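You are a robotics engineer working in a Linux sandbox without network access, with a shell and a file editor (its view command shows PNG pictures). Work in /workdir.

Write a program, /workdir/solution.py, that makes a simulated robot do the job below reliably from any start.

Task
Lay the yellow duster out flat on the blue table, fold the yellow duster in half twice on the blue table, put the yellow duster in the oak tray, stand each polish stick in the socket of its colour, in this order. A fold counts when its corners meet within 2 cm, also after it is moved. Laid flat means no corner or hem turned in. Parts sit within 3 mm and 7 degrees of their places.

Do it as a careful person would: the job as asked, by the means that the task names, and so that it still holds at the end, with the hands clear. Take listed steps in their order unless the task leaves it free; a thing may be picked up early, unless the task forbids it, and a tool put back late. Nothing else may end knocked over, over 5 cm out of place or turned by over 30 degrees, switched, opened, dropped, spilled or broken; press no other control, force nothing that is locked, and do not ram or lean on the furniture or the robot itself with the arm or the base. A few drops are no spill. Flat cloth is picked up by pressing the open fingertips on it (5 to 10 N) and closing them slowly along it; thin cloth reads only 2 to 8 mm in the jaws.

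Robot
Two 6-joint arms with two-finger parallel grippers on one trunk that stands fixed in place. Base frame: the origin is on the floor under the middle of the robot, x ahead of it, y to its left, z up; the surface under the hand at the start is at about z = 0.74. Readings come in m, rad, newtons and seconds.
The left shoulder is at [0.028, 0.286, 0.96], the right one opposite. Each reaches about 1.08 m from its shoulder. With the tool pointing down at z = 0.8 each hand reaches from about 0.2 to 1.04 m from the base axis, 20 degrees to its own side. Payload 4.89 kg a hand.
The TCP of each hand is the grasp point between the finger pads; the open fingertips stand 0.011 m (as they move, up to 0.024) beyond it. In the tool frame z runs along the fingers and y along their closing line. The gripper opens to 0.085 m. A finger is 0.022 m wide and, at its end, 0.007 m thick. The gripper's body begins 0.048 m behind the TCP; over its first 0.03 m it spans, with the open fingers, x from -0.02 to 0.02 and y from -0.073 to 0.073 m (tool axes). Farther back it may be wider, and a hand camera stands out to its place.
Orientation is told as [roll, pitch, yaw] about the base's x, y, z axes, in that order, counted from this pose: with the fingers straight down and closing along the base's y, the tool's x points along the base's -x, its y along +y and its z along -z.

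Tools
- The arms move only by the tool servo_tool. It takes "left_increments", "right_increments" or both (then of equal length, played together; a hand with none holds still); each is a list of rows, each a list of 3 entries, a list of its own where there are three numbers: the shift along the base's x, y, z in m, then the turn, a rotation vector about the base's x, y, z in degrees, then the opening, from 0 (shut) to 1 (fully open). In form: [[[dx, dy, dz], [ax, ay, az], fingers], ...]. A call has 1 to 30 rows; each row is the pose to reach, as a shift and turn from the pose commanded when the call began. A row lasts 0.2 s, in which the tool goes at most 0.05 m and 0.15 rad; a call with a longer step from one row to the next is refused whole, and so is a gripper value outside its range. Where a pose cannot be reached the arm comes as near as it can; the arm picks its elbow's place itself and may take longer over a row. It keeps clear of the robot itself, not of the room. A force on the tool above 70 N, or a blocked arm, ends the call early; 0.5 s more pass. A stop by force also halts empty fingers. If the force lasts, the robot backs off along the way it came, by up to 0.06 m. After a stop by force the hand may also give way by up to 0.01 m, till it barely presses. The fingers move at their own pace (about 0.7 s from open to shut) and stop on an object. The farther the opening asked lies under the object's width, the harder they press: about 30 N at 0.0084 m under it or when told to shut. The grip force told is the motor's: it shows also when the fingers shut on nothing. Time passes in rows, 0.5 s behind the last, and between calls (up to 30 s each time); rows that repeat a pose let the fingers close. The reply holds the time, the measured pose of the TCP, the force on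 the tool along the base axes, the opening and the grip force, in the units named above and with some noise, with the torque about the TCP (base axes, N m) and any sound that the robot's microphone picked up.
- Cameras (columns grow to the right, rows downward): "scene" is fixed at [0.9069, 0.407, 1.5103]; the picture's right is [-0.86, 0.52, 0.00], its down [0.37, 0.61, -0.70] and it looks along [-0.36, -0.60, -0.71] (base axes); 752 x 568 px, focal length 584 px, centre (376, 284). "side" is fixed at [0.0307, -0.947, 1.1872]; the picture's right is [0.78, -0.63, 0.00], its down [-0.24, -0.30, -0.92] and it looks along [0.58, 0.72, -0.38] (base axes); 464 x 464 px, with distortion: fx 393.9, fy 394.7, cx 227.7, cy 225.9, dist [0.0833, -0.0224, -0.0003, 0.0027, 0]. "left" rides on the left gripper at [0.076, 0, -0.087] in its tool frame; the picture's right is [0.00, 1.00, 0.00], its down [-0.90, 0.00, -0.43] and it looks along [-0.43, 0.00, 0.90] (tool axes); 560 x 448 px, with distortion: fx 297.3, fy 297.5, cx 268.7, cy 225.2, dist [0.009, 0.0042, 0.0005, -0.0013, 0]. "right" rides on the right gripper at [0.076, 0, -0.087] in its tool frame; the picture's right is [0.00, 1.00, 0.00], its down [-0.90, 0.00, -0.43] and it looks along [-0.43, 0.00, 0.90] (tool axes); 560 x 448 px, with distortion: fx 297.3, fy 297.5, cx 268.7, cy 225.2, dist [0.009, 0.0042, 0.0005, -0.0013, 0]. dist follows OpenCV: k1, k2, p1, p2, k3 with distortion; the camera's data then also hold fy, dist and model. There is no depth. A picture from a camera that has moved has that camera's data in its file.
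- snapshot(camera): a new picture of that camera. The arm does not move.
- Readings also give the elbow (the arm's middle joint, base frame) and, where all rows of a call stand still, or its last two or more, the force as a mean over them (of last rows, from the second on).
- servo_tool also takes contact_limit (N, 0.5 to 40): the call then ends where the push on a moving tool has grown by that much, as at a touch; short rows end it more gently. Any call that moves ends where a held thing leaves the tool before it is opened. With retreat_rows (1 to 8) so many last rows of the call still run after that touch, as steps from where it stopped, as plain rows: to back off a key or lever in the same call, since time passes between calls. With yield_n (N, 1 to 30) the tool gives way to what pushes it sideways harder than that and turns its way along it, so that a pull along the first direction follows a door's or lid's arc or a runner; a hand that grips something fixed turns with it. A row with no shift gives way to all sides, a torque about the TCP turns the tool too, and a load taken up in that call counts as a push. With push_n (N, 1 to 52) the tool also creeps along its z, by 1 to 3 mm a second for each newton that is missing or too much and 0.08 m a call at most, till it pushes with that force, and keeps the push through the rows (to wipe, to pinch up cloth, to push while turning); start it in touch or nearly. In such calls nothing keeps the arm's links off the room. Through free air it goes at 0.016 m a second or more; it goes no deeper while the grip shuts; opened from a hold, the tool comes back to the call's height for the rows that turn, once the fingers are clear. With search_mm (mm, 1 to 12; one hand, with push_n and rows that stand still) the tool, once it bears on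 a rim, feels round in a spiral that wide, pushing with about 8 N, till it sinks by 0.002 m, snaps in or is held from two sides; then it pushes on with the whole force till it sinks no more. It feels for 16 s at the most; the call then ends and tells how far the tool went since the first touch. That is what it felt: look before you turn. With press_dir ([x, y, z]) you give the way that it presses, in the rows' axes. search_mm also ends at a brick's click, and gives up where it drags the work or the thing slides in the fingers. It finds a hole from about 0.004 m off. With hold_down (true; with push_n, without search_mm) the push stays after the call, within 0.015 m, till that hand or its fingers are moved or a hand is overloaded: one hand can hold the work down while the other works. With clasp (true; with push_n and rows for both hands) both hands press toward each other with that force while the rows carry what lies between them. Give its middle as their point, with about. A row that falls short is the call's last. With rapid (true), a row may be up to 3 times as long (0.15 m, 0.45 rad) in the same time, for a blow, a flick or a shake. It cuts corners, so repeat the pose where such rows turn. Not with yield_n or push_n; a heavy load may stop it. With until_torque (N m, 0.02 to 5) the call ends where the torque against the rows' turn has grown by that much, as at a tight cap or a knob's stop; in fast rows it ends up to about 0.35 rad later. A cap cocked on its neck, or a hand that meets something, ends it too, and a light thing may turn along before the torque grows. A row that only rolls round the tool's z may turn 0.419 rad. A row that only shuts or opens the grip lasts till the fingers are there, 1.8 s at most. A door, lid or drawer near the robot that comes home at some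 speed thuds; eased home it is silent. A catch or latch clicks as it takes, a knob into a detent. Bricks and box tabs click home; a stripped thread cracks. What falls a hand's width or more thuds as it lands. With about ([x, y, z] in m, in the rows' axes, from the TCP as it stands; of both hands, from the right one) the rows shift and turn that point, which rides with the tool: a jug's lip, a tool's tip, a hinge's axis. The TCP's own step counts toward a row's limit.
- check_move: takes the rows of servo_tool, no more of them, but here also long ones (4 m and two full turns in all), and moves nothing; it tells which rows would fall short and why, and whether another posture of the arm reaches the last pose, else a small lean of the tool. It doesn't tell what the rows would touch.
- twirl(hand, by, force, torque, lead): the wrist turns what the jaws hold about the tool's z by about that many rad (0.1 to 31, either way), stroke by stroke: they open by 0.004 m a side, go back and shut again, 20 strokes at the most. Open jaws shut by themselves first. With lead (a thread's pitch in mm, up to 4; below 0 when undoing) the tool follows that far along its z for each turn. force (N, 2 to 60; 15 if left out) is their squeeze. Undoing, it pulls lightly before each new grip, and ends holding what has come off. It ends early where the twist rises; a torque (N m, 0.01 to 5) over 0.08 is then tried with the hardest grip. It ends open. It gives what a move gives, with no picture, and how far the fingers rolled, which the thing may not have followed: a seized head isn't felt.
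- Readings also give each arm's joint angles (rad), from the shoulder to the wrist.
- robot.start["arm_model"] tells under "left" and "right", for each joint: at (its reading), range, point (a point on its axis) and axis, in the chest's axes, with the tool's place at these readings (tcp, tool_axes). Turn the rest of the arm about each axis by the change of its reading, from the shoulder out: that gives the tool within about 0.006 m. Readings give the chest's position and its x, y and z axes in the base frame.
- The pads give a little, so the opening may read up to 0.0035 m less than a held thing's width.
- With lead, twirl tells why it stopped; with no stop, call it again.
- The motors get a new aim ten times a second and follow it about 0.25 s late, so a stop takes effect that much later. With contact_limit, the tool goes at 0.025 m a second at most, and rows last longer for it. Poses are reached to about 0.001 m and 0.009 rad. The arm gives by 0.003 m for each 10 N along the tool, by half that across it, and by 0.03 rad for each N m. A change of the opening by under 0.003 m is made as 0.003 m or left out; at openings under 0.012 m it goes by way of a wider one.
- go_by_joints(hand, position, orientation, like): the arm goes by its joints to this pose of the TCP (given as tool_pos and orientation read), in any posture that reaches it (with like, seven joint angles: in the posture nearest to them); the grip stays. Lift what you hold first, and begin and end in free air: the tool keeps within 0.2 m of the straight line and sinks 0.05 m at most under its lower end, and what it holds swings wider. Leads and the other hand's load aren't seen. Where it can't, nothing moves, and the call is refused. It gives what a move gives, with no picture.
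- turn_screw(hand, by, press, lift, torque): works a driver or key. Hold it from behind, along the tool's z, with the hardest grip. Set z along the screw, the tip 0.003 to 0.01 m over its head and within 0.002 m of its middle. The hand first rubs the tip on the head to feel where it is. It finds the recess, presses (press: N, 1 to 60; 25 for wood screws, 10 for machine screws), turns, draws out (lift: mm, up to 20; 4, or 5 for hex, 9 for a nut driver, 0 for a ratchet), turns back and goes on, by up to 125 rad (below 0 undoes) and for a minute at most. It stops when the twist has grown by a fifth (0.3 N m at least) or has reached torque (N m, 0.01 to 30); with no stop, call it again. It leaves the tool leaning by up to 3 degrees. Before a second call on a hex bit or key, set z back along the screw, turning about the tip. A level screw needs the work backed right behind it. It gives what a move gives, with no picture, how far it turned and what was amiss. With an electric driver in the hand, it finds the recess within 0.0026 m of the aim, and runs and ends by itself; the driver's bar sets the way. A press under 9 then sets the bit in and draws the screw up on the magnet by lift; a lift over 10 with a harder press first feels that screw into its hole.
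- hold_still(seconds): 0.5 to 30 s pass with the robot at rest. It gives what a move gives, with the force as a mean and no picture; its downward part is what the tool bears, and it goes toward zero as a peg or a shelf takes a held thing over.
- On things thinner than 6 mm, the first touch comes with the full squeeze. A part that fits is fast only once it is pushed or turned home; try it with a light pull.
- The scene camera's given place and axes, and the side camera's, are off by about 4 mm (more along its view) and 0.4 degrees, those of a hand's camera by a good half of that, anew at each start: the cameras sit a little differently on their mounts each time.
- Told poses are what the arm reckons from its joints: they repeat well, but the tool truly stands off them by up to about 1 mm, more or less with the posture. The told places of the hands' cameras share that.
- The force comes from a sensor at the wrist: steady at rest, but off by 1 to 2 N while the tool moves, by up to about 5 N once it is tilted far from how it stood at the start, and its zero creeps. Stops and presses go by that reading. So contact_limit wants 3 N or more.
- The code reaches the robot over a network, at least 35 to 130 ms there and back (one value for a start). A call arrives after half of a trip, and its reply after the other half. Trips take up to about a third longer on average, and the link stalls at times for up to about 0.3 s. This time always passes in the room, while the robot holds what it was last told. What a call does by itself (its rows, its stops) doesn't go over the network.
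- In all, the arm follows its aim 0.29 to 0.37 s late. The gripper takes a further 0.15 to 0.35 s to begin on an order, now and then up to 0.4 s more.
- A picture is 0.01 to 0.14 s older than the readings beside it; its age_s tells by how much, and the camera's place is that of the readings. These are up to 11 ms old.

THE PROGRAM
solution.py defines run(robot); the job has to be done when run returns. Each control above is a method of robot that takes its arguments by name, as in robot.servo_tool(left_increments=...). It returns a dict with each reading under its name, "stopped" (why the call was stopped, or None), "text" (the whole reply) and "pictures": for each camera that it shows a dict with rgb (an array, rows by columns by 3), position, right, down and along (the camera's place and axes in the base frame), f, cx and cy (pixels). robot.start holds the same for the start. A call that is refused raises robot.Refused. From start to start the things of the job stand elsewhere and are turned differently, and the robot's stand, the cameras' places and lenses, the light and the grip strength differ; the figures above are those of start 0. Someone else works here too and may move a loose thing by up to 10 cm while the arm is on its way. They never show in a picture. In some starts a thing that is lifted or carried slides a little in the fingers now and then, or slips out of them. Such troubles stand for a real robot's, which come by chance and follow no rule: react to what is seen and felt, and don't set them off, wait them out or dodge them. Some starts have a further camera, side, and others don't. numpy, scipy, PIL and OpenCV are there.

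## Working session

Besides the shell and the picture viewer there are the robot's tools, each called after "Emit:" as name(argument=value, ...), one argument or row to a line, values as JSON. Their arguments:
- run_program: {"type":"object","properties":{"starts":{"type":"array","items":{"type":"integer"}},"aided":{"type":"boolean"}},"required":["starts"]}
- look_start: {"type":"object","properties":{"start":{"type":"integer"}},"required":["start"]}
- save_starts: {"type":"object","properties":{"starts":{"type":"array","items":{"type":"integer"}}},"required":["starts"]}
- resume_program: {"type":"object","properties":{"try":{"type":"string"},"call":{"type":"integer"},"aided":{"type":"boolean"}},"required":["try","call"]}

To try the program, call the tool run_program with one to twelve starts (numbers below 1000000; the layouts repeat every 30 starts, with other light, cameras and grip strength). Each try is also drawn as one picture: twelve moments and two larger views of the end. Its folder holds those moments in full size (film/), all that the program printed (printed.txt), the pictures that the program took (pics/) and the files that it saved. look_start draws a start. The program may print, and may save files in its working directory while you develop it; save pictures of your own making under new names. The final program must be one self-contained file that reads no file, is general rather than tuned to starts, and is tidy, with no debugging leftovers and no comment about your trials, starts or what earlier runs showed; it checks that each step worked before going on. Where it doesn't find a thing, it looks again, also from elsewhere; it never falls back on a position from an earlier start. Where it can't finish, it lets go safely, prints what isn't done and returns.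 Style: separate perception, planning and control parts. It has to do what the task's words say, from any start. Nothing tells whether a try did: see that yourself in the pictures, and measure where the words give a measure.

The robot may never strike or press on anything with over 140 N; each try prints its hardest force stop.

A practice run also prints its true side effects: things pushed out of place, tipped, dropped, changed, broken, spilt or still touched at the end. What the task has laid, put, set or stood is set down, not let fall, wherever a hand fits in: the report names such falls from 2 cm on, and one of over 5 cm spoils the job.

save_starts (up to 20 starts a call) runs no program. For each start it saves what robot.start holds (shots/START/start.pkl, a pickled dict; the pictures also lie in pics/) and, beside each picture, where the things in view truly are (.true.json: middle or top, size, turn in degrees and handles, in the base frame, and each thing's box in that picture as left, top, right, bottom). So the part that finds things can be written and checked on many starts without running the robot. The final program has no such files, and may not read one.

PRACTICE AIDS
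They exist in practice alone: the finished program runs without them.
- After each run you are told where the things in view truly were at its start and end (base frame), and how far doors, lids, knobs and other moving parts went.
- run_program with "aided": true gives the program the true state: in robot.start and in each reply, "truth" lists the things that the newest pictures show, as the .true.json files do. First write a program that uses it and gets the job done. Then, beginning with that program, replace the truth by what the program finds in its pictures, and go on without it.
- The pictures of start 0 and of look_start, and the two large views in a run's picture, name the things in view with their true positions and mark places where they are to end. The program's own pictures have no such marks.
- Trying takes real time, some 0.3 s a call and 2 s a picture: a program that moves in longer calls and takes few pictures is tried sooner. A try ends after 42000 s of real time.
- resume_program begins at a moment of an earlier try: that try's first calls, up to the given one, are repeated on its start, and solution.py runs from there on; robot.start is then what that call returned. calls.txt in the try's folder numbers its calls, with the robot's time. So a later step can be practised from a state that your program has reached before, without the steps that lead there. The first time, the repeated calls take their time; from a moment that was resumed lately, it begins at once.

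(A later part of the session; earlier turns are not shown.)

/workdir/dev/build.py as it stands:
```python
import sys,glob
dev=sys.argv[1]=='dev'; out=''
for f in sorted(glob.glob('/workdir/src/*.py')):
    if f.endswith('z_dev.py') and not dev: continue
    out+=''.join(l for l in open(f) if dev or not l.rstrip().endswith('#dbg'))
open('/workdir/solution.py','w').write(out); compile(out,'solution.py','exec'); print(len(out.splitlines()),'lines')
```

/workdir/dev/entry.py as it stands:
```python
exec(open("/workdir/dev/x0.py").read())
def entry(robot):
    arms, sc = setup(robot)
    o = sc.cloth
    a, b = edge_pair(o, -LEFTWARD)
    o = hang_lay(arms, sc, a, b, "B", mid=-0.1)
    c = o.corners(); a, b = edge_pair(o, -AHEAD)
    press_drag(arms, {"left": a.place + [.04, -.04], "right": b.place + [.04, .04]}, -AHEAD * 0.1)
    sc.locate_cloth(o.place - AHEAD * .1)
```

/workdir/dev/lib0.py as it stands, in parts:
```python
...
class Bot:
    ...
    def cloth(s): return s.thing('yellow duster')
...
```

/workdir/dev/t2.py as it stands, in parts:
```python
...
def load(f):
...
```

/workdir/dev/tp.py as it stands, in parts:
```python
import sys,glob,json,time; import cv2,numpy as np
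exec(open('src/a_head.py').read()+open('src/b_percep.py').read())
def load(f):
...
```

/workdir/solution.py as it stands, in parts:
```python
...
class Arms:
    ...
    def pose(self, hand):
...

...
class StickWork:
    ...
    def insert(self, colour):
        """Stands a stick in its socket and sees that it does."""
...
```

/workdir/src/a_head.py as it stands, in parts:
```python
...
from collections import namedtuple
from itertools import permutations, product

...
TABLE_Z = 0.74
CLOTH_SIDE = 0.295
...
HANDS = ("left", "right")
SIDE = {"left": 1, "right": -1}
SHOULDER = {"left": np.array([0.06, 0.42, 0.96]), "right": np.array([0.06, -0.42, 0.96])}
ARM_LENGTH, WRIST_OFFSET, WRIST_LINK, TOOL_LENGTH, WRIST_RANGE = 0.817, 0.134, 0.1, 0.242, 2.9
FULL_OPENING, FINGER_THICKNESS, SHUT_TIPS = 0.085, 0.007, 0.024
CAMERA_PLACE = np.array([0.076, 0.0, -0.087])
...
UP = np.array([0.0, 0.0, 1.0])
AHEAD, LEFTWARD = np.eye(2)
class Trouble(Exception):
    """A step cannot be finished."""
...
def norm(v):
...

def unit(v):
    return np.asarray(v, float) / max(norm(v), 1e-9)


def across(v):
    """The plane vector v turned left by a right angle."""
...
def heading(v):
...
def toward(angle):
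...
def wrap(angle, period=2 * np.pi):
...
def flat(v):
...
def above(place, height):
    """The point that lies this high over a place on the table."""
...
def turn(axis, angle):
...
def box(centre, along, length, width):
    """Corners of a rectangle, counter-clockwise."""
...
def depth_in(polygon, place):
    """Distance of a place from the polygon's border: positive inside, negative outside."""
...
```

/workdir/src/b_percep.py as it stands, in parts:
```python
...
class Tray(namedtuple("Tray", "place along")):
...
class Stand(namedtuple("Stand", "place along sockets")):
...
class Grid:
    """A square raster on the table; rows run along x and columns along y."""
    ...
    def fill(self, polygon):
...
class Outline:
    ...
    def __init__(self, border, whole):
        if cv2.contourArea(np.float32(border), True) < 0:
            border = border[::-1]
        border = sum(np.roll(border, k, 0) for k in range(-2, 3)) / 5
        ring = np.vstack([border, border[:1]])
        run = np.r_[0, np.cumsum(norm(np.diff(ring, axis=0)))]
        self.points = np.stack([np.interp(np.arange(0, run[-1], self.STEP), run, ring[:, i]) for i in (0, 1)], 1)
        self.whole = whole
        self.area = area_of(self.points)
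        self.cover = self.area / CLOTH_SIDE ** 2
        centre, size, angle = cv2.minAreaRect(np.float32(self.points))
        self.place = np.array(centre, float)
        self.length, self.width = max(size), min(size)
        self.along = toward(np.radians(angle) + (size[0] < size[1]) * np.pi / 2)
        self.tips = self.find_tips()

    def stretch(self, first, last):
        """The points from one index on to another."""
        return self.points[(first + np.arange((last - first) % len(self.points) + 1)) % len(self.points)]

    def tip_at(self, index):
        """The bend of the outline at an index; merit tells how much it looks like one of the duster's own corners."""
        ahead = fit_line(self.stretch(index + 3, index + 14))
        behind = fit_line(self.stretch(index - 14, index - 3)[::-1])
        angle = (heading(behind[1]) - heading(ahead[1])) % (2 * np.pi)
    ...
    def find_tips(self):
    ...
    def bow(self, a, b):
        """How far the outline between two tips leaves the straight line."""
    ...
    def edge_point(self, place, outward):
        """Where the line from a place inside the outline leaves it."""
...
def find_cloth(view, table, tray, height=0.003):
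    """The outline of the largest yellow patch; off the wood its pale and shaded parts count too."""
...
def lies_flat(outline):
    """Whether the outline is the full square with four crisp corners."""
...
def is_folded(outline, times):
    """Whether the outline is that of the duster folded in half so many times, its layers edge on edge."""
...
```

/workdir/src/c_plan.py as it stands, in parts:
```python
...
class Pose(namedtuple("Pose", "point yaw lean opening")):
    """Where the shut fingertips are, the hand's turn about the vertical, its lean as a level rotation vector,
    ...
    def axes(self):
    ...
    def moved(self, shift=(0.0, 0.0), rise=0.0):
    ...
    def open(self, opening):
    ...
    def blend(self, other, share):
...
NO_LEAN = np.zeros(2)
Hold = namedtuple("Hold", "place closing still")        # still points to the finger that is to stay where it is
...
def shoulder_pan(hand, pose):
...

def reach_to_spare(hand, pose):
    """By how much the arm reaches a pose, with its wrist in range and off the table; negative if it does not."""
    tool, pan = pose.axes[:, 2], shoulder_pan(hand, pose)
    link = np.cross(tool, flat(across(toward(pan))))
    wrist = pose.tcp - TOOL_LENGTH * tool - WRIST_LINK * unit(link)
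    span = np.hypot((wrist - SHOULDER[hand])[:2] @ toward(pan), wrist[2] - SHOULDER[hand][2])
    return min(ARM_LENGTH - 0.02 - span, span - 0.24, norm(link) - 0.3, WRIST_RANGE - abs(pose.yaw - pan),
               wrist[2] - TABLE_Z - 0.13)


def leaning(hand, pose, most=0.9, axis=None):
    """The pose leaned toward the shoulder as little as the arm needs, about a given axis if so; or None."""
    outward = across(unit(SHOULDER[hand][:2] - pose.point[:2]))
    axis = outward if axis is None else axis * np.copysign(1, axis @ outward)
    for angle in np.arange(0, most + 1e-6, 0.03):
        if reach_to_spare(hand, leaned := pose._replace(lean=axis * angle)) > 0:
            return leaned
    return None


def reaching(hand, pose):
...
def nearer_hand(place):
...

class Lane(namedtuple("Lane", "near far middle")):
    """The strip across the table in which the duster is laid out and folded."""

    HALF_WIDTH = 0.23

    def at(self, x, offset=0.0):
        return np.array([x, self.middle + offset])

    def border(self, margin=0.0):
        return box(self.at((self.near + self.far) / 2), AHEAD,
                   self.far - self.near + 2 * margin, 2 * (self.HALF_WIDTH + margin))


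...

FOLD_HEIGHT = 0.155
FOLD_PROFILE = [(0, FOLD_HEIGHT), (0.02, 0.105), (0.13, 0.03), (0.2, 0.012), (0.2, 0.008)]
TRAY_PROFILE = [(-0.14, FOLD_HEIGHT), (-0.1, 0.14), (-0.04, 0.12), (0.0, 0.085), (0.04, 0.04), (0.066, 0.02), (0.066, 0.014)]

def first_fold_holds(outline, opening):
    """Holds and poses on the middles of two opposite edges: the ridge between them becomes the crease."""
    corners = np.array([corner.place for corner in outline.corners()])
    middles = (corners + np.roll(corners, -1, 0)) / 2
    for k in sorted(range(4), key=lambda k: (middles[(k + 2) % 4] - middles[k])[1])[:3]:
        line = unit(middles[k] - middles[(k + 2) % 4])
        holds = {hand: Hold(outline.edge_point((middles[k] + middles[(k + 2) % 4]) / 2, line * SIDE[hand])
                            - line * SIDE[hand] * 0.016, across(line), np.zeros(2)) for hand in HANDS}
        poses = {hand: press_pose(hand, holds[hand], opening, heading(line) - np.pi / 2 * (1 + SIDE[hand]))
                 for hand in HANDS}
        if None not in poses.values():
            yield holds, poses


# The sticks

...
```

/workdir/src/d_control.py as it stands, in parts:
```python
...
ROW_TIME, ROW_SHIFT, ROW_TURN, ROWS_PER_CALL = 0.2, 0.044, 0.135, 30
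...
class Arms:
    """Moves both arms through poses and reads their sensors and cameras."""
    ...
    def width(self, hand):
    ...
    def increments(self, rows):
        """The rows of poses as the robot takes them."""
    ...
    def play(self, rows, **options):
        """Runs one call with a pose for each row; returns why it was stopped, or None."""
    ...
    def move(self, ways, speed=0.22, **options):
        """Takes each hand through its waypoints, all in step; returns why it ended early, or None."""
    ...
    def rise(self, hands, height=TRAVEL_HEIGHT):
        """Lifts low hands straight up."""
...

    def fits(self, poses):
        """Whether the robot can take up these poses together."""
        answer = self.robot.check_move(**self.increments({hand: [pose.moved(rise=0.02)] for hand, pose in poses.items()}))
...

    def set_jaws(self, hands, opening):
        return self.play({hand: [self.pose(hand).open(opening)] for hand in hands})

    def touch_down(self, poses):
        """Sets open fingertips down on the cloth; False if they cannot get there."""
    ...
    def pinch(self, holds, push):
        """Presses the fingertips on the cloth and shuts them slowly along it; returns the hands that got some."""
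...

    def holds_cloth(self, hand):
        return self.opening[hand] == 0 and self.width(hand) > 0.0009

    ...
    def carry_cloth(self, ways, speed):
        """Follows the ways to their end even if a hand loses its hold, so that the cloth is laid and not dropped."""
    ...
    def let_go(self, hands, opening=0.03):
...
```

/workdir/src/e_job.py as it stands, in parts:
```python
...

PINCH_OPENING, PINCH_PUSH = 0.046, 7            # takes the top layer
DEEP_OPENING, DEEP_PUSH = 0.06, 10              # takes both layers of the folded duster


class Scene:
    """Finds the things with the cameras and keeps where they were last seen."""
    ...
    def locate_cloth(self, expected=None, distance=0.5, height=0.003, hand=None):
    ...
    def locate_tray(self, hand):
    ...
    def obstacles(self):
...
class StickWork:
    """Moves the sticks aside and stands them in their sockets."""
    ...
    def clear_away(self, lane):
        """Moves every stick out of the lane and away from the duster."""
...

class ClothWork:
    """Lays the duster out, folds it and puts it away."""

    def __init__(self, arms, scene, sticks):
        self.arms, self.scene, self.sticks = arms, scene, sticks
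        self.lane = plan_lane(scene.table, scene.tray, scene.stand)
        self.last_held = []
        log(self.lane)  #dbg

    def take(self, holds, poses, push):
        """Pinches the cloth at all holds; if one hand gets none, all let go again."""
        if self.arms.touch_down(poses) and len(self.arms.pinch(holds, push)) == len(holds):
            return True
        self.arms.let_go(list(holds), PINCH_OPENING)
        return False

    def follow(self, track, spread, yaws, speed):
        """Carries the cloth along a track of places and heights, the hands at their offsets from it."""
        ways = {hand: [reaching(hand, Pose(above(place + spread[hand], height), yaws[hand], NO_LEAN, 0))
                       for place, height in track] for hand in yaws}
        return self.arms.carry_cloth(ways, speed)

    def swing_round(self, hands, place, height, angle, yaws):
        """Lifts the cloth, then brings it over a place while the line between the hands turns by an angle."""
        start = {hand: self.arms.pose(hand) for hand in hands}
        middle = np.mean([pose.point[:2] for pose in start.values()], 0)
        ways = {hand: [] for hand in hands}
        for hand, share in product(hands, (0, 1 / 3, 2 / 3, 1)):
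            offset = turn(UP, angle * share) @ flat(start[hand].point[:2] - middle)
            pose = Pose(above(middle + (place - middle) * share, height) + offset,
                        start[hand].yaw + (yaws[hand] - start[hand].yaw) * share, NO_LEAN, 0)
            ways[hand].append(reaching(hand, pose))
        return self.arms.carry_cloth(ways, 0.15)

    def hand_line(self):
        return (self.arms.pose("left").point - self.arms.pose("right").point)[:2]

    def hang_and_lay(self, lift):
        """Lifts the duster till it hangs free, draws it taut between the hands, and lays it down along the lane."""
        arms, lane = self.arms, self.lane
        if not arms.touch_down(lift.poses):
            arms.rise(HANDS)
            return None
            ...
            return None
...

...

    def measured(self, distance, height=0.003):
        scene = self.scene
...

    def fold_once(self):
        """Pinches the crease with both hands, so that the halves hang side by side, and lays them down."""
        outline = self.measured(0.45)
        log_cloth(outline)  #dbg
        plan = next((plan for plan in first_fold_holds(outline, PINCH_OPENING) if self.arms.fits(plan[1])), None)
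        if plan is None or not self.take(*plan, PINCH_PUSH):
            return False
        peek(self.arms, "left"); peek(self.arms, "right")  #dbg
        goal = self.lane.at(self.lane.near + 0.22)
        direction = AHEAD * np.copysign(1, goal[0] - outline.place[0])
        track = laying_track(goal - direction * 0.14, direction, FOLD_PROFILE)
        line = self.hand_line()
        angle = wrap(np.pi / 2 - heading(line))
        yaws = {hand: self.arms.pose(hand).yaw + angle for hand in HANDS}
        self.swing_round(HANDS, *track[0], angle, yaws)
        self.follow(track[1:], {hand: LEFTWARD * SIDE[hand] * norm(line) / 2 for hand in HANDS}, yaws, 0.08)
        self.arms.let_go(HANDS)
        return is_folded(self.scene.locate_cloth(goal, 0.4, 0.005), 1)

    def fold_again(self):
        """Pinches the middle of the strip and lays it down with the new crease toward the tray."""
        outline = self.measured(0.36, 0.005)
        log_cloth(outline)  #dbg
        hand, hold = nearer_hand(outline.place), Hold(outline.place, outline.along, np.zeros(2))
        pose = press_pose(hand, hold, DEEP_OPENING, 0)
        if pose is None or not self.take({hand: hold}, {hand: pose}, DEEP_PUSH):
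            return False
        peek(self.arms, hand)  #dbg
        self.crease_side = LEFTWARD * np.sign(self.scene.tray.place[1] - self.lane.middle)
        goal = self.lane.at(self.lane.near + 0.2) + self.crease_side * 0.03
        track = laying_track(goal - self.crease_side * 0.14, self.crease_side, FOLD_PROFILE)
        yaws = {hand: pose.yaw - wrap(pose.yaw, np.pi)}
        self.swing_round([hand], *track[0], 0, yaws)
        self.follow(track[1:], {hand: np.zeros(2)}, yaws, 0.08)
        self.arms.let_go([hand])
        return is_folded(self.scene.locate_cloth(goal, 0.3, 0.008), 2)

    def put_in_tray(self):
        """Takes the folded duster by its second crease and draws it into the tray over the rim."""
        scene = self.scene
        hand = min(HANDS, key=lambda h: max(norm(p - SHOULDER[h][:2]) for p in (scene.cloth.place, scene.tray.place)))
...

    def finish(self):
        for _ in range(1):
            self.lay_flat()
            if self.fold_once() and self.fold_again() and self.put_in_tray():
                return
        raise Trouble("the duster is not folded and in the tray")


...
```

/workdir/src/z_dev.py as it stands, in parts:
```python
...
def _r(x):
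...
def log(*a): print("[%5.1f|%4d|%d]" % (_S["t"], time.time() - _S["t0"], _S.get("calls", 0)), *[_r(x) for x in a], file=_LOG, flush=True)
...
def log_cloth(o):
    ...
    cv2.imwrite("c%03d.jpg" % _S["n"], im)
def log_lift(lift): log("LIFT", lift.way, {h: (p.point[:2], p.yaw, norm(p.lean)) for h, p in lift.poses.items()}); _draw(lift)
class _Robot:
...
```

```bash
cd /workdir && python3 - <<'E'
p='src/a_head.py'; s=open(p).read()
s=s.replace("ARM_LENGTH, WRIST_OFFSET, WRIST_LINK, TOOL_LENGTH, WRIST_RANGE = 0.817, 0.134, 0.1, 0.242, 2.9",
"UPPER_ARM, FOREARM, WRIST_OFFSET, WRIST_LINK, TOOL_LENGTH, WRIST_RANGE = 0.425, 0.392, 0.134, 0.1, 0.242, 2.9")
open(p,'w').write(s)
p='src/c_plan.py'; s=open(p).read()
a=s.index("def reach_to_spare"); b=s.index("def leaning")
s=s[:a]+'''def wrist_joints(hand, pose):
    """The arm's three wrist joints, from the forearm's end to the tool."""
    sideways = flat(across(toward(shoulder_pan(hand, pose))))
    third = pose.tcp - TOOL_LENGTH * pose.axes[:, 2]
    second = third - WRIST_LINK * unit(np.cross(pose.axes[:, 2], sideways))
    return second + WRIST_OFFSET * SIDE[hand] * sideways, second, third


def reach_to_spare(hand, pose):
    """By how much the arm reaches a pose, with its wrist in range and off the table; negative if it does not."""
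    pan, wrist = shoulder_pan(hand, pose), wrist_joints(hand, pose)[0]
    span = norm(wrist - SHOULDER[hand])
    return min(UPPER_ARM + FOREARM - 0.02 - span, span - 0.24, wrist[2] - TABLE_Z - 0.13,
               0.95 - abs(pose.axes[:2, 2] @ across(toward(pan))), WRIST_RANGE - abs(pose.yaw - pan))


def arm_body(hand, pose):
    """Centres and radii of balls that cover the arm, the gripper and its camera."""
    first, second, third = wrist_joints(hand, pose)
    line, inward, link = first - SHOULDER[hand], second - first, unit(third - second)
    ahead = min((UPPER_ARM ** 2 - FOREARM ** 2 + line @ line) / (2 * norm(line)), UPPER_ARM)
    elbow = (SHOULDER[hand] + unit(line) * ahead
             + unit(UP - unit(line) * unit(line)[2]) * np.sqrt(UPPER_ARM ** 2 - ahead ** 2))
    jaws, tool = pose.axes[:, 1] * (0.02 + 0.4 * pose.opening), pose.axes[:, 2]
    knuckles, camera = pose.tcp - 0.055 * tool, pose.tcp + pose.axes @ CAMERA_PLACE
    limbs = [(SHOULDER[hand] + inward, elbow + inward, 0.06), (elbow + inward, elbow, 0.06), (elbow, first, 0.048),
             (first - 0.2 * inward, second, 0.045), (second - 0.02 * link, third, 0.045),
             (third - 0.02 * tool, knuckles - 0.04 * tool, 0.045), (knuckles - jaws, knuckles + jaws, 0.025),
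             (knuckles, camera, 0.03)]
    return np.vstack([np.linspace(a, b, 10) for a, b, _ in limbs]), np.repeat([radius for *_, radius in limbs], 10)


def arm_gap(poses):
    """The least distance between the two arms in these poses."""
    (left, left_radii), (right, right_radii) = (arm_body(hand, poses[hand]) for hand in HANDS)
    return (norm(left[:, None] - right) - left_radii[:, None] - right_radii).min()


'''+s[b:]
open(p,'w').write(s)
E
python3 dev/build.py dev; cat > dev/t3.py <<'E'
import sys; sys.path.insert(0,'/workdir')
from solution import *
def g(l,yl,r,yr,h=0,w=0): return int(1e3*arm_gap({'left':Pose(above(l,h),yl,NO_LEAN,w),'right':Pose(above(r,h),yr,NO_LEAN,w)}))
print('blocked',g((.86,.019),-1.45,(.674,.023),-1.47),g((.457,-.219),1.65,(.643,-.245),1.47),g((.582,.158),-1.57,(.412,.128),-1.6,.25),g((.436,-.048),0,(.442,-.147),0),
 g((.408,.123),1.63,(.516,.095),1.2),g((.729,.064),1.12,(.843,.028),1.43,.05),g((.41,-.10),1.7,(.59,-.125),1.4),g((.51,-.107),1.64,(.69,-.115),1.53),g((.655,-.2),-1.65,(.52,-.18),-1.25),g((.553,.095),0,(.449,.2),0) and '')
print('start4 first',g((.45,.203),1.815,(.557,.099),-.628,0,.046))
print('free',g((.655,.029),-1.49,(.484,.006),-1.75),g((.65,-.195),-1.38,(.478,-.207),-1.45),g((.56,.025),-1.5,(.44,-.04),-1.65),g((.4,-.106),0,(.467,-.205),.8),g((.673,-.228),-3.23,(.425,-.2),.08,0,.046),g((.38,.21),2.1,(.48,.2),1.0),g((.9,.036),-1.48,(.72,.02),-1.55))
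for d in (.1,.12,.14,.16,.2): print(d,[g((x,d/2),-1.57,(x,-d/2),1.57,0,.046) for x in (.28,.4,.6,.8)])
E
python3 dev/t3.py
```

```text
1480 lines
blocked -10 -15 -11 9 -2 -15 -2 -15 -24 
start4 first -29
free 1 23 21 20 70 -37 -8
0.1 [10, 10, 10, 10]
0.12 [30, 30, 30, 30]
0.14 [50, 50, 50, 50]
0.16 [70, 70, 70, 70]
0.2 [110, 110, 110, 110]
```

```bash
cd /workdir && python3 - <<'E'
p='src/c_plan.py'; s=open(p).read()
s=s.replace("pose.axes[:, 1] * (0.02 + 0.4 * pose.opening)","pose.axes[:, 1] * (0.03 + 0.3 * pose.opening)")
s=s.replace('''def leaning(hand''','''def can_follow(ways):
    """Whether the arms reach all waypoints and keep clear of each other along the ways."""
    if any(reach_to_spare(hand, pose) < 0 for hand, way in ways.items() for pose in way):
        return False
    steps = range(len(ways["left"]) - 1) if len(ways) == 2 else ()
    return all(arm_gap({hand: way[k].blend(way[k + 1], share) for hand, way in ways.items()}) > 0.022
               for k in steps for share in (0, 0.5, 1))


def leaning(hand''')
a=s.index("class Lane"); b=s.index("FOLD_HEIGHT = ")
s=s[:a]+'''PINCH_OPENING, DEEP_OPENING, DRAG_OPENING = 0.046, 0.06, 0.03
HANG_HEIGHT, OVERHANG = 0.4, 0.06


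class Lane(namedtuple("Lane", "near length middle")):
    """The strip, from the table's near edge on, in which the duster is laid out and folded."""

    HALF_WIDTH = 0.23

    def at(self, run, offset=0.0):
        return np.array([self.near + run, self.middle + offset])

    def border(self, margin=0.0):
        return box(self.at(self.length / 2), AHEAD, self.length + 2 * margin, 2 * (self.HALF_WIDTH + margin))


def plan_lane(table, tray, stand):
    """The lane most nearly ahead of the robot that is free of the tray and the stand, as long as both hands reach."""
    (near, right), (_, left) = table.min(0), table.max(0)
    taken = np.vstack([tray.border(), stand.border()])[:, 1]
    middles = [y for y in np.arange(right + Lane.HALF_WIDTH, left - Lane.HALF_WIDTH, 0.01)
               if not taken.min() - Lane.HALF_WIDTH < y < taken.max() + Lane.HALF_WIDTH]
    if not middles:
        raise Trouble("there is no room to lay the duster out")
    lane = Lane(near, 0.45, min(middles, key=lambda y: abs(y - np.clip(0, right + 0.45, left - 0.45))))
    while lane.length > CLOTH_SIDE and not all(
            leaning(hand, Pose(above(lane.at(lane.length, 0.13 * SIDE[hand]), 0), 0, NO_LEAN, 0), 0.6) for hand in HANDS):
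        lane = lane._replace(length=lane.length - 0.01)
    return lane


def press_pose(hand, hold, opening, yaw_wanted):
    """The pose with both open fingertips on the table at a hold, or None; it may only lean about the closing line."""
    yaw = yaw_wanted + wrap(heading(hold.closing) - np.pi / 2 - yaw_wanted, np.pi)
    pose = Pose(above(hold.place, 0), yaw, NO_LEAN, opening)
    return leaning(hand, pose, 0.6, pose.closing)


def carry_pose(hand, place, height, yaw):
    return reaching(hand, Pose(above(place, height), yaw, NO_LEAN, 0))


def hold_at_tip(outline, tip, closing, partner=None):
    """The hold nearest to a tip with both fingertips on the cloth, closing as nearly as wanted; or None.

    The finger toward a partner hold stays where it is, since the cloth between the two cannot give.
    """
    spots = Grid(tip.place, 0.05, 0.002).places.reshape(-1, 2)
    options = []
    for swing in np.radians(np.arange(-180, 180, 22.5)):
        line = toward(heading(closing) + swing)
        pads = [line * reach + across(line) * edge for reach in (0, PINCH_OPENING + FINGER_THICKNESS) for edge in (-0.009, 0.009)]
        good = spots[np.min([outline.depth(spots + pad) for pad in pads], 0) > 0.005]
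        if len(good):
            spot = good[np.argmin(norm(good - tip.place))]
            still = line * (partner is not None and line @ unit(partner - spot) > 0.3)
            hold = Hold(spot + line * (PINCH_OPENING + FINGER_THICKNESS) / 2, line, still)
            options.append((norm(spot - tip.place) + 0.02 * abs(wrap(swing, np.pi)), hold))
    return min(options, key=lambda option: option[0])[1] if options else None


def pair_merit(outline, a, b, tried):
    """How much two tips look like neighbouring corners of the duster; places just tried count for less."""
    span = norm(a.place - b.place)
    hem = np.exp(-(outline.bow(a, b) / 0.025) ** 2) * min(span / CLOTH_SIDE, 1) * max(a.merit, b.merit)
    repeats = sum(any(norm(tip.place - place) < 0.07 for place in tried) for tip in (a, b))
    return a.merit + b.merit + hem - 0.3 * repeats - 6 * max(0, span - CLOTH_SIDE - 0.015)


def clear_of(place, obstacles, margin):
    return all(depth_in(border, place) < -margin for border in obstacles)


def swing_ways(start, place, height, angle, yaws):
    """Ways that lift the cloth and bring it over a place while the line between the hands turns by an angle."""
    middle = np.mean([pose.point[:2] for pose in start.values()], 0)
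    return {hand: [carry_pose(hand, middle + (place - middle) * share
                              + (turn(UP, angle * share) @ flat(pose.point[:2] - middle))[:2],
                              height * min(0.75 + share, 1), pose.yaw + (yaws[hand] - pose.yaw) * share)
                   for share in (0, 1 / 3, 2 / 3, 1)] for hand, pose in start.items()}


def track_ways(track, offsets, yaws):
    """Ways along a track of places and heights, each hand at its offset from it."""
    return {hand: [carry_pose(hand, place + offsets[hand], height, yaws[hand]) for place, height in track] for hand in yaws}


def line_angle(places):
    """The turn that brings the line between the two hands across the lane."""
    return wrap(np.pi / 2 - heading(places["left"] - places["right"]))


Lift = namedtuple("Lift", "holds poses yaws turns_over")     # yaws are those of the hands while the duster hangs


def pair_lift(outline, a, b, turns_over, lane):
    """The lift by two tips, or None if the arms cannot do it.

    To keep the same face up the fingers close across the hem, and the duster hangs as a flat sheet.
    To turn it over they close along the hem, which then cannot end up on top.
    """
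    hem = unit(b.place - a.place)
    closing = hem if turns_over else across(hem)
    pair = hold_at_tip(outline, a, closing, b.place), hold_at_tip(outline, b, closing, a.place)
    if None in pair:
        return None
    holds = dict(zip(HANDS if turns_over else HANDS[::-1], pair))
    angle = line_angle({hand: hold.place for hand, hold in holds.items()})
    for half_turns in sorted(product((0, 1, -1), repeat=2), key=norm) if abs(angle) < 2 else ():
        yaws = {hand: np.pi * (k - SIDE[hand] * (not turns_over) / 2) for hand, k in zip(HANDS, half_turns)}
        poses = {hand: press_pose(hand, holds[hand], PINCH_OPENING, yaws[hand] - angle) for hand in HANDS}
        if None in poses.values():
            continue
        shut = {hand: pose.moved(holds[hand].still * PINCH_OPENING / 2).open(0) for hand, pose in poses.items()}
        ways = swing_ways(shut, lane.at(0.05), HANG_HEIGHT, angle, yaws)
        if can_follow({hand: [poses[hand], shut[hand], *ways[hand], carry_pose(
                hand, lane.at(-OVERHANG, 0.13 * SIDE[hand]), 0.04, yaws[hand])] for hand in HANDS}):
            return Lift(holds, poses, yaws, turns_over)
    return None


def two_hand_lifts(outline, tried, lane, rather_turn_over):
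    """The ways of lifting the duster with both hands, the most promising first."""
    pairs = [(pair_merit(outline, a, b, tried) + 0.25 * (turns_over == rather_turn_over), a, b, turns_over)
             for a, b in permutations(outline.tips, 2) for turns_over in (False, True)
             if norm(a.place - b.place) > 0.16 and len(outline.stretch(a.index, b.index)) <= len(outline.points) / 2]
    for _, *pair in sorted(pairs, key=lambda entry: -entry[0])[:12]:
        if lift := pair_lift(outline, *pair, lane):
            yield lift


def one_hand_lifts(outline, tried):
    """The ways of lifting the duster by one tip, the most promising first, and at last by its middle."""
    tips = sorted(outline.tips, key=lambda tip: 0.7 * any(norm(tip.place - p) < 0.07 for p in tried) - tip.merit)
    holds = [hold_at_tip(outline, tip, side) for tip in tips for side in tip.sides]
    for hold in holds + [Hold(outline.place, closing, np.zeros(2)) for closing in (LEFTWARD, AHEAD)]:
        if hold and (pose := press_pose(hand := nearer_hand(hold.place), hold, PINCH_OPENING, 0)):
            yield Lift({hand: hold}, {hand: pose}, {hand: 0.0}, False)


def laying_track(start, direction, profile):
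    """Places and heights along which hanging cloth is lowered and drawn out; profile lists (run, height)."""
    return [(start + direction * run, height) for run, height in profile]


def track_over_edge(lane):
    """Down in front of the table, then low across it: its edge strips out corners and hems that are turned in."""
    return laying_track(lane.at(0), AHEAD, [(-OVERHANG, HANG_HEIGHT), (-OVERHANG, 0.05), (0, 0.03), (lane.length, 0.03)])


def track_aslant(lane, hand):
    """Down at 45 degrees and across the lane, so that the duster's two ends lie one to each hand."""
    start, end = lane.at(0.06, -0.14 * SIDE[hand]), lane.at(lane.length - 0.03, 0.18 * SIDE[hand])
    return laying_track(start, end - start, [(0, HANG_HEIGHT), (0.8, 0.05), (1, 0.03)])


def drag_poses(outline, shift):
    """Poses that press on the duster near its two leading corners, so that it is drawn and not pushed."""
    direction = unit(shift)
    inner = outline.points + unit_rows(outline.place - outline.points) * 0.05
    spots = sorted((inner[np.argmax(inner @ (direction + side * across(direction)))] for side in (1, -1)), key=LEFTWARD.dot)
    spots = dict(zip(HANDS[::-1], spots))
    for choice in (spots, {nearer_hand(middle := np.mean(list(spots.values()), 0)): middle}):
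        holds = {hand: Hold(spot, across(unit(spot - SHOULDER[hand][:2])), None) for hand, spot in choice.items()}
        poses = {hand: press_pose(hand, hold, DRAG_OPENING, 0) for hand, hold in holds.items()}
        if None not in poses.values() and can_follow({hand: [pose, pose.moved(shift)] for hand, pose in poses.items()}):
            return poses
    return None


'''+s[b:]
s=s.replace("unit_rows(outline.place - outline.points) * 0.05","unit(outline.place - outline.points) * 0.05")
a=s.index("def first_fold_holds"); b=s.index("# The sticks")
s=s[:a]+'''def plan_first_fold(outline):
    """Holds and poses on the middles of two opposite edges, or None: the ridge between them becomes the crease."""
    corners = np.array([corner.place for corner in outline.corners()])
    middles = (corners + np.roll(corners, -1, 0)) / 2
    for k in sorted(range(4), key=lambda k: (middles[k - 2] - middles[k])[1])[:2]:
        centre, line = (middles[k] + middles[k - 2]) / 2, unit(middles[k] - middles[k - 2])
        holds = {hand: Hold(outline.edge_point(centre, line * SIDE[hand]) - line * SIDE[hand] * 0.016,
                            across(line), np.zeros(2)) for hand in HANDS}
        poses = {hand: press_pose(hand, holds[hand], PINCH_OPENING, heading(line) - np.pi / 2 * (1 + SIDE[hand]))
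                 for hand in HANDS}
        if None not in poses.values() and can_follow({hand: [pose, pose] for hand, pose in poses.items()}):
            return holds, poses
    return None


'''+s[b:]
open(p,'w').write(s)

p='src/a_head.py'; s=open(p).read()
s=s.replace("return np.asarray(v, float) / max(norm(v), 1e-9)","return np.asarray(v, float) / np.maximum(norm(v), 1e-9)[..., None]")
open(p,'w').write(s)

p='src/b_percep.py'; s=open(p).read()
s=s.replace('''        self.tips = self.find_tips()

''','''        self.tips = self.find_tips()
        self.grid = Grid(self.place, 0.36, 0.001)
        self.depths = cv2.distanceTransform(np.uint8(self.grid.fill(self.points)), cv2.DIST_L2, 5) * self.grid.step

    def depth(self, places):
        """How far these places lie inside the outline."""
        cells = np.clip(np.int32(np.round((places - self.grid.start) / self.grid.step)), 0, len(self.depths) - 1)
        return self.depths[cells[..., 0], cells[..., 1]]

''')
open(p,'w').write(s)

p='src/d_control.py'; s=open(p).read()
a=s.index("    def fits("); b=s.index("    def set_jaws")
s=s[:a]+s[b:]
s=s.replace('''    def holds_cloth(self''','''    def drag(self, poses, shift):
        """Slides the cloth over the table under lightly pressing fingertips."""
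        if self.touch_down(poses):
            start, steps = {hand: self.pose(hand) for hand in poses}, min(int(norm(shift) / 0.012) + 1, ROWS_PER_CALL - 5)
            shares = np.r_[np.zeros(5), np.arange(1, steps + 1) / steps]
            self.play({hand: [pose.moved(shift * share) for share in shares] for hand, pose in start.items()}, push_n=3)
        self.rise(poses)

    def draw_taut(self, goals):
        """Moves the hands apart, toward their goals, until the cloth between them pulls."""
        for _ in range(3):
            stopped = self.move({hand: [pose] for hand, pose in goals.items()}, contact_limit=3.5)
            if not stopped or self.state["right_ft_force"][1] - self.state["left_ft_force"][1] > 2.5:
                return

    def holds_cloth(self''')
open(p,'w').write(s)

p='src/e_job.py'; s=open(p).read()
s=s.replace('''PINCH_OPENING, PINCH_PUSH = 0.046, 7            # takes the top layer
DEEP_OPENING, DEEP_PUSH = 0.06, 10              # takes both layers of the folded duster
''','''PINCH_PUSH, DEEP_PUSH = 7, 10                   # take the top layer, and both layers of the folded duster
''')
a=s.index("class ClothWork"); b=s.index("    def measured(")
s=s[:a]+'''class ClothWork:
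    """Lays the duster out, folds it and puts it away."""

    def __init__(self, arms, scene, sticks):
        self.arms, self.scene, self.sticks = arms, scene, sticks
        self.lane = plan_lane(scene.table, scene.tray, scene.stand)
        self.tray_side = LEFTWARD * np.sign(scene.tray.place[1] - self.lane.middle)
        self.tried = []
        log(self.lane)  #dbg

    def take(self, holds, poses, push):
        """Pinches the cloth at all holds; if one hand gets none, all let go again."""
        holding = self.arms.pinch(holds, push) if self.arms.touch_down(poses) else []
        self.tried = [hold.place for hand, hold in holds.items() if hand not in holding]
        if self.tried:
            self.arms.let_go(list(holds), PINCH_OPENING)
        return not self.tried

    def hand_line(self):
        return (self.arms.pose("left").point - self.arms.pose("right").point)[:2]

    def swing(self, place, height, yaws):
        """Lifts the cloth and brings it over a place, two hands side by side."""
        start = {hand: self.arms.pose(hand) for hand in yaws}
        angle = line_angle({hand: pose.point for hand, pose in start.items()}) if len(yaws) == 2 else 0
        return self.arms.carry_cloth(swing_ways(start, place, height, angle, yaws), 0.15)

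    def follow(self, track, span, yaws, speed):
        """Carries the cloth along a track, the hands this far apart."""
        offsets = {hand: LEFTWARD * SIDE[hand] * span / 2 for hand in yaws}
        return self.arms.carry_cloth(track_ways(track, offsets, yaws), speed)

    def spread_out(self, directions):
        """Opens the fingers low over the table while they smooth the pinched cloth out in a direction."""
        down = {hand: self.arms.pose(hand) for hand in directions}
        self.arms.play({hand: [pose.moved(directions[hand] * w, np.sin(norm(pose.lean)) * w / 2).open(w)
                               for w in np.linspace(0.014, PINCH_OPENING, 6)] for hand, pose in down.items()})
        self.arms.rise(directions)
        self.tried = [pose.point[:2] for pose in down.values()]

    def hang_by_one_hand(self, lift):
        hand, = lift.holds
        track = track_aslant(self.lane, hand)
        self.swing(*track[0], lift.yaws)
        self.follow(track[1:] + [(track[-1][0], 0.005)], 0, lift.yaws, 0.13)
        self.spread_out({hand: np.zeros(2)})
        return (track[0][0] + 1.5 * track[-1][0]) / 2.5

    def hang_by_both_hands(self, lift):
        """Draws the hanging duster taut between the hands and lays it down over the table's edge."""
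        lane, track = self.lane, track_over_edge(self.lane)
        if self.swing(lane.at(0.05), HANG_HEIGHT, lift.yaws):
            self.arms.draw_taut({hand: carry_pose(hand, lane.at(0.05, 0.2 * SIDE[hand]), HANG_HEIGHT, lift.yaws[hand])
                                 for hand in HANDS})
        if not all(self.arms.holds_cloth(hand) for hand in HANDS):
            track = laying_track(lane.at(0), AHEAD, [(lane.length - 0.08, 0.05), (lane.length, 0.03)])
        span = norm(self.hand_line()) - 0.01
        log("span", span, [(self.arms.width(h), self.arms.state[h + "_ft_force"][1]) for h in HANDS])  #dbg
        self.follow(track, span, lift.yaws, 0.11)
        self.follow([(track[-1][0], 0.005)], span - 0.016 * lift.turns_over, lift.yaws, 0.1)
        self.spread_out({hand: 0.68 * LEFTWARD * SIDE[hand] if lift.turns_over else 0.5 * AHEAD for hand in HANDS})
        return lane.at(lane.length - 0.14)

    def slide(self, outline, shift):
        """Draws the duster over the table, which pulls out ridges and unrolls a trailing hem."""
        if poses := drag_poses(outline, shift):
            self.arms.drag(poses, shift)
        log("slide", shift, poses and list(poses))  #dbg
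        self.tried = []
        return self.scene.locate_cloth(outline.place + shift)

    def choose_lift(self, outline, with_both_hands, rather_turn_over):
        scene = self.scene
        pairs = two_hand_lifts(outline, self.tried, self.lane, rather_turn_over) if with_both_hands else ()
        cramped = None
        for lift in chain(pairs, one_hand_lifts(outline, self.tried)):
            if all(depth_in(scene.table, hold.place) > 0.01 for hold in lift.holds.values()):
                if all(clear_of(hold.place, scene.obstacles(), 0.04) for hold in lift.holds.values()):
                    return lift
                cramped = lift
        if cramped is None:
            raise Trouble("the duster is out of reach")
        return cramped

    def lay_flat(self):
        """Hangs the duster by what look like two of its corners and lays it down, again and again until it is flat."""
        scene, best, stalled, nearly = self.scene, 0.0, 0, 0
        outline = scene.locate_cloth()
        for _ in range(8):
            if self.sticks.clear_away(self.lane):
                outline = scene.locate_cloth()
            if lies_flat(outline):
                return
            stalled = 0 if outline.cover > min(best + 0.04, 0.7) else stalled + 1
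            best, nearly = max(best, outline.cover), nearly + (outline.cover > 0.9)
            lift = self.choose_lift(outline, stalled < 3, nearly % 3 == 2)
            log_lift(lift)  #dbg
            if not self.take(lift.holds, lift.poses, PINCH_PUSH):
                outline = scene.locate_cloth()
            elif len(lift.holds) == 1:
                outline, best = scene.locate_cloth(self.hang_by_one_hand(lift)), 0.0
            else:
                outline = scene.locate_cloth(self.hang_by_both_hands(lift))
                if outline.cover > 0.72 and not lies_flat(outline):
                    outline = self.slide(outline, -0.1 * AHEAD)
        raise Trouble("the duster could not be laid flat")

'''+s[b:]
a=s.index("    def fold_once("); b=s.index("    def finish(")
s=s[:a]+'''    def fold_once(self):
        """Pinches the crease with both hands, so that the halves hang side by side, and lays them down."""
        outline = self.measured(0.45)
        log_cloth(outline)  #dbg
        plan = plan_first_fold(outline)
        if plan is None or not self.take(*plan, PINCH_PUSH):
            return False
        track = laying_track(self.lane.at(0.08), AHEAD, FOLD_PROFILE)
        span, yaws = norm(self.hand_line()), {hand: -SIDE[hand] * np.pi / 2 for hand in HANDS}
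        self.swing(*track[0], yaws)
        self.follow(track[1:], span, yaws, 0.08)
        self.arms.let_go(HANDS)
        return is_folded(self.scene.locate_cloth(self.lane.at(0.22), 0.4, 0.005), 1)

    def fold_again(self):
        """Pinches the middle of the strip and lays it down with the new crease toward the tray."""
        outline = self.measured(0.36, 0.005)
        log_cloth(outline)  #dbg
        hand, hold = nearer_hand(outline.place), Hold(outline.place, outline.along, np.zeros(2))
        pose = press_pose(hand, hold, DEEP_OPENING, 0)
        if pose is None or not self.take({hand: hold}, {hand: pose}, DEEP_PUSH):
            return False
        goal = self.lane.at(0.2) + self.tray_side * 0.03
        track = laying_track(goal - self.tray_side * 0.14, self.tray_side, FOLD_PROFILE)
        yaws = {hand: pose.yaw - wrap(pose.yaw, np.pi)}
        self.swing(*track[0], yaws)
        self.follow(track[1:], 0, yaws, 0.08)
        self.arms.let_go([hand])
        return is_folded(self.scene.locate_cloth(goal, 0.3, 0.008), 2)

    def put_in_tray(self):
        """Takes the folded duster by its second crease and draws it into the tray over the rim."""
        scene = self.scene
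        hand = min(HANDS, key=lambda h: max(norm(p - SHOULDER[h][:2]) for p in (scene.cloth.place, scene.tray.place)))
        tray = scene.locate_tray(hand)
        outline = scene.locate_cloth(None, 0.3, 0.012, hand)
        outward, direction = (max((toward(heading(along) + k * np.pi / 2) for k in range(4)), key=self.tray_side.dot)
                              for along in (outline.along, tray.along))
        hold = Hold(outline.edge_point(outline.place, outward) - outward * 0.008, outward, -outward)
        pose = press_pose(hand, hold, 0.04, 0)
        if pose is None or not self.take({hand: hold}, {hand: pose}, 5):
            return False
        track = laying_track(tray.place, direction, TRAY_PROFILE)
        yaws = {hand: pose.yaw + wrap(heading(direction) - heading(outward))}
        if self.swing(*track[0], yaws):
            self.follow(track[1:], 0, yaws, 0.08)
        self.arms.let_go([hand])
        outline = scene.locate_cloth(tray.place, 0.35, 0.012, hand)
        return is_folded(outline, 2) and all(depth_in(tray.border(), point) > 0.003 for point in outline.points)

'''+s[b:]
s=s.replace('''            if self.fold_once() and self.fold_again() and self.put_in_tray():
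                return
''','''            if self.fold_once() and self.fold_again() and self.put_in_tray():
                return
''')
open(p,'w').write(s)
p='src/a_head.py'; s=open(p).read()
s=s.replace("import permutations, product","import chain, permutations, product"); open(p,'w').write(s)
p='src/c_plan.py'; s=open(p).read()
s=s.replace("height * min(0.75 + share, 1)","min(height, 0.3 + share)"); open(p,'w').write(s)
p='src/z_dev.py'; s=open(p).read()
s=s.replace('log("LIFT", lift.way,','log("LIFT", "over" if lift.turns_over else "",'); open(p,'w').write(s)
E
cat > dev/entry.py <<'E'
def entry(robot):
    arms = Arms(robot)
    scene = Scene(arms); sticks = StickWork(arms, scene); cw = ClothWork(arms, scene, sticks)
    cw.lay_flat(); log("FLAT")
    log("FOLD1", cw.fold_once()); log("FOLD2", cw.fold_again()); log("TRAY", cw.put_in_tray())
E
python3 dev/build.py dev
cat > dev/t4.py <<'E'
import sys,glob,json,time; sys.path.insert(0,'/workdir'); sys.path.insert(0,'/workdir/dev')
from solution import *
from solution import _r
from t2 import load
for s in (0,1,3,4,5,6):
    d=f'runs/024_start{s}'; T={t['name']:t for t in json.load(open(glob.glob(d+'/p*_scene.json')[0]))['truth']}
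    tb=np.array(T['blue table']['top'][:2]); table=box(tb+[.01,0],AHEAD,.66,1.21); tray=Tray(tb+[-.19,-.3],AHEAD); stand=Stand(tb+[-.01,-.29],LEFTWARD,{})
    lane=plan_lane(table,tray,stand); print(s,_r(lane))
    for c in sorted(glob.glob(d+'/c*.jpg'))[1:5]:
        o=find_cloth(load(glob.glob(d+'/p'+c[-7:-4]+'*.png')[0]),table,tray); t=time.time()
        l=next(two_hand_lifts(o,[],lane,False),None); dp=drag_poses(o,-.1*AHEAD)
        print('  ',c[-8:-4],'%.2f %.1fs'%(o.cover,time.time()-t),l and (l.turns_over,_r({h:(p.point[:2],p.yaw,l.yaws[h]) for h,p in l.poses.items()})),dp and list(dp))
E
python3 dev/t4.py | sed 's/, / /g'
```

```text
1575 lines
0 [0.378 0.45 -0.1]
   c017 0.33 1.0s None ['right']
   c020 0.50 0.9s None ['right' 'left']
   c021 0.50 1.3s None ['right']
   c023 0.85 1.2s None ['right' 'left']
1 [0.328 0.45 0.0]
   c017 0.35 0.2s (False {'left': [[0.419 0.299] -0.664 -1.571] 'right': [[0.544 0.174] 2.477 1.571]}) None
   c018 0.34 0.3s (False {'left': [[0.387 0.247] -0.608 -1.571] 'right': [[0.585 0.239] 3.319 1.571]}) None
   c020 0.44 0.1s (False {'left': [[0.365 0.101] -0.198 -1.571] 'right': [[0.543 0.065] 2.944 1.571]}) ['right' 'left']
   c023 0.44 0.4s (False {'left': [[0.59 0.047] -2.843 -1.571] 'right': [[0.396 -0.022] -0.094 1.571]}) ['right' 'left']
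3 [0.328 0.45 0.0]
   c019 0.29 0.3s (False {'left': [[0.441 0.245] -1.656 -1.571] 'right': [[0.441 0.112] 1.093 1.571]}) None
   c021 0.37 0.2s (False {'left': [[0.766 0.089] -1.187 -1.571] 'right': [[0.83 -0.075] 1.169 1.571]}) ['right']
   c023 0.91 0.1s (False {'left': [[0.631 -0.151] -3.284 -1.571] 'right': [[0.38 -0.114] -0.142 1.571]}) ['right' 'left']
   c025 0.87 0.1s (False {'left': [[0.828 -0.085] -3.031 -1.571] 'right': [[0.578 -0.119] 0.111 1.571]}) ['right' 'left']
4 [0.378 0.45 0.0]
   c017 0.30 0.1s (False {'left': [[0.448 0.2] -1.132 -1.571] 'right': [[0.52 0.08] 1.617 1.571]}) ['left']
   c018 0.30 0.0s (False {'left': [[0.445 0.194] -1.124 -1.571] 'right': [[0.516 0.073] 1.625 1.571]}) ['left']
   c019 0.30 0.1s (False {'left': [[0.446 0.194] -1.128 -1.571] 'right': [[0.519 0.073] 1.621 1.571]}) ['left']
   c020 0.45 0.8s (False {'left': [[0.875 0.01] -3.055 -1.571] 'right': [[0.609 -0.031] -0.699 1.571]}) ['right' 'left']
5 [0.428 0.45 0.0]
   c023 0.34 0.6s (False {'left': [[0.457 0.182] -0.436 -1.571] 'right': [[0.604 0.096] 2.705 1.571]}) ['left']
   c025 0.31 0.1s (False {'left': [[0.471 0.068] 0.193 -1.571] 'right': [[0.592 -0.033] 2.549 1.571]}) ['right' 'left']
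   c027 0.71 0.2s (False {'left': [[0.901 0.098] -1.071 -1.571] 'right': [[0.922 -0.072] 1.285 1.571]}) ['right' 'left']
   c030 0.51 0.1s (True {'left': [[0.772 -0.021] 0.838 0.0] 'right': [[0.904 -0.14] 0.838 0.0]}) ['right' 'left']
6 [0.428 0.45 -0.1]
   c017 0.35 0.1s (False {'left': [[0.497 0.111] -0.554 -1.571] 'right': [[0.64 -0.001] 2.588 1.571]}) ['left']
   c020 0.50 0.1s (True {'left': [[0.777 -0.067] 0.706 0.0] 'right': [[0.921 -0.237] 0.706 0.0]}) ['right' 'left']
   c022 0.89 0.2s (False {'left': [[0.736 -0.193] -3.234 -1.571] 'right': [[0.484 -0.164] -0.093 1.571]}) ['right' 'left']
   c024 0.89 0.1s (False {'left': [[0.485 0.009] 0.209 -1.571] 'right': [[0.707 0.065] 3.35 1.571]}) ['right' 'left']
```

```bash
cd /workdir && cp dev/entry.py dev/entry_cloth.py && cat > dev/entry.py <<'E'
def entry(robot):
    arms = Arms(robot)
    for h in (0.02, 0.4):
      for y in (-0.13, -0.23, -0.33):
        out = []
        for x in (0.18, 0.21, 0.24, 0.27, 0.30):
            p = Pose(above((x, y), h), np.pi / 2, NO_LEAN, 0)
            a = robot.check_move(**arms.increments({"right": [p]}))
            out.append((x, int(1e3 * norm(wrist_joints("right", p)[0] - SHOULDER["right"])), "X" if a.get("right hand would fall short") else "ok"))
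            if a.get("right hand would fall short"): last = a["text"]
        log(h, y, out)
    log(last[:400])
E
```

```text
(no output)
```

Emit:
resume_program(
  try="024_start0",
  call=2,
)

```text
start 0: the program ran to its end; ended at 4 s after 31 calls; force stops 0; side effects: none; picture: runs/027_start0/film.png
truly, at the start (base frame, m): yellow duster middle [0.487, -0.053, 0.76], its own corners [[0.517, 0.044, 0.742], [0.574, -0.115, 0.741], [0.405, -0.068, 0.77], [0.454, 0.042, 0.741]], 35% lying open; blue table top [0.698, -0.255, 0.74], turned -90.0 degrees; duster tray top [0.517, -0.584, 0.745], turned -97.0 degrees; red polish stick middle [0.795, 0.106, 0.77], turned 141.0 degrees; white polish stick middle [0.885, -0.003, 0.77], turned 74.0 degrees; green polish stick middle [0.699, 0.087, 0.77], turned -125.0 degrees; blue polish stick middle [0.632, 0.179, 0.77], turned -30.0 degrees; polish stick stand middle [0.688, -0.545, 0.754], turned -90.0 degrees; oak tray middle [0.517, -0.584, 0.754], turned -97.0 degrees
truly, at the end (base frame, m): yellow duster middle [0.487, -0.053, 0.76], its own corners [[0.517, 0.044, 0.742], [0.574, -0.115, 0.741], [0.405, -0.068, 0.77], [0.454, 0.042, 0.741]], 35% lying open; blue table top [0.698, -0.255, 0.74], turned -90.0 degrees; duster tray top [0.517, -0.584, 0.745], turned -97.0 degrees; red polish stick middle [0.795, 0.106, 0.77], turned 141.0 degrees; white polish stick middle [0.885, -0.003, 0.77], turned 74.0 degrees; green polish stick middle [0.699, 0.087, 0.77], turned -125.0 degrees; blue polish stick middle [0.632, 0.179, 0.77], turned -30.0 degrees; oak tray middle [0.517, -0.584, 0.754], turned -97.0 degrees; polish stick stand middle [0.688, -0.545, 0.754],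 turned -90.0 degrees
```

```bash
cd /workdir && cut -c16-420 runs/027_start0/log.txt | sed 's/, / /g'
```

```text
0.02 -0.13 [[0.18 195 'X'] [0.21 208 'X'] [0.24 223 'ok'] [0.27 241 'ok'] [0.3 260 'ok']]
 0.02 -0.23 [[0.18 104 'X'] [0.21 121 'X'] [0.24 141 'X'] [0.27 163 'ok'] [0.3 187 'ok']]
 0.02 -0.33 [[0.18 73 'X'] [0.21 67 'X'] [0.24 82 'X'] [0.27 107 'X'] [0.3 135 'X']]
 0.4 -0.13 [[0.18 482 'ok'] [0.21 487 'ok'] [0.24 494 'ok'] [0.27 502 'ok'] [0.3 512 'ok']]
 0.4 -0.23 [[0.18 453 'ok'] [0.21 457 'ok'] [0.24 463 'ok'] [0.27 470 'ok'] [0.3 479 'ok']]
 0.4 -0.33 [[0.18 447 'ok'] [0.21 446 'ok'] [0.24 448 'ok'] [0.27 454 'ok'] [0.3 461 'ok']]
 right hand would fall short: row 1 (row 1: the arm would meet the robot's body; short by 0.03 m and 0.122 rad; no clear posture reaches the last pose from here; it does with the tool turned by [0.0 -0.262 0.0] rad about the base axes)
 END
```

```bash
cd /workdir && sed -i 's/span - 0.24, wrist/span - 0.16, wrist/; s/np.clip(0, right + 0.45, left - 0.45)/np.clip(0, right + 0.42, left - 0.42)/' src/c_plan.py && cp dev/entry_cloth.py dev/entry.py && python3 dev/build.py dev && python3 dev/t4.py | sed 's/, / /g' | head -5
```

```text
1575 lines
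0 [0.378 0.45 -0.07]
   c017 0.33 0.7s (False {'left': [[0.494 0.016] -1.22 -1.571] 'right': [[0.541 -0.102] 1.529 1.571]}) ['right']
   c020 0.50 0.1s (False {'left': [[0.59 -0.087] -2.265 -1.571] 'right': [[0.477 -0.227] 0.877 1.571]}) ['right' 'left']
   c021 0.50 0.1s (False {'left': [[0.591 -0.094] -2.286 -1.571] 'right': [[0.486 -0.224] 0.856 1.571]}) ['right']
   c023 0.85 0.1s (False {'left': [[0.69 -0.173] -3.051 -1.571] 'right': [[0.433 -0.193] 0.09 1.571]}) ['right' 'left']
```

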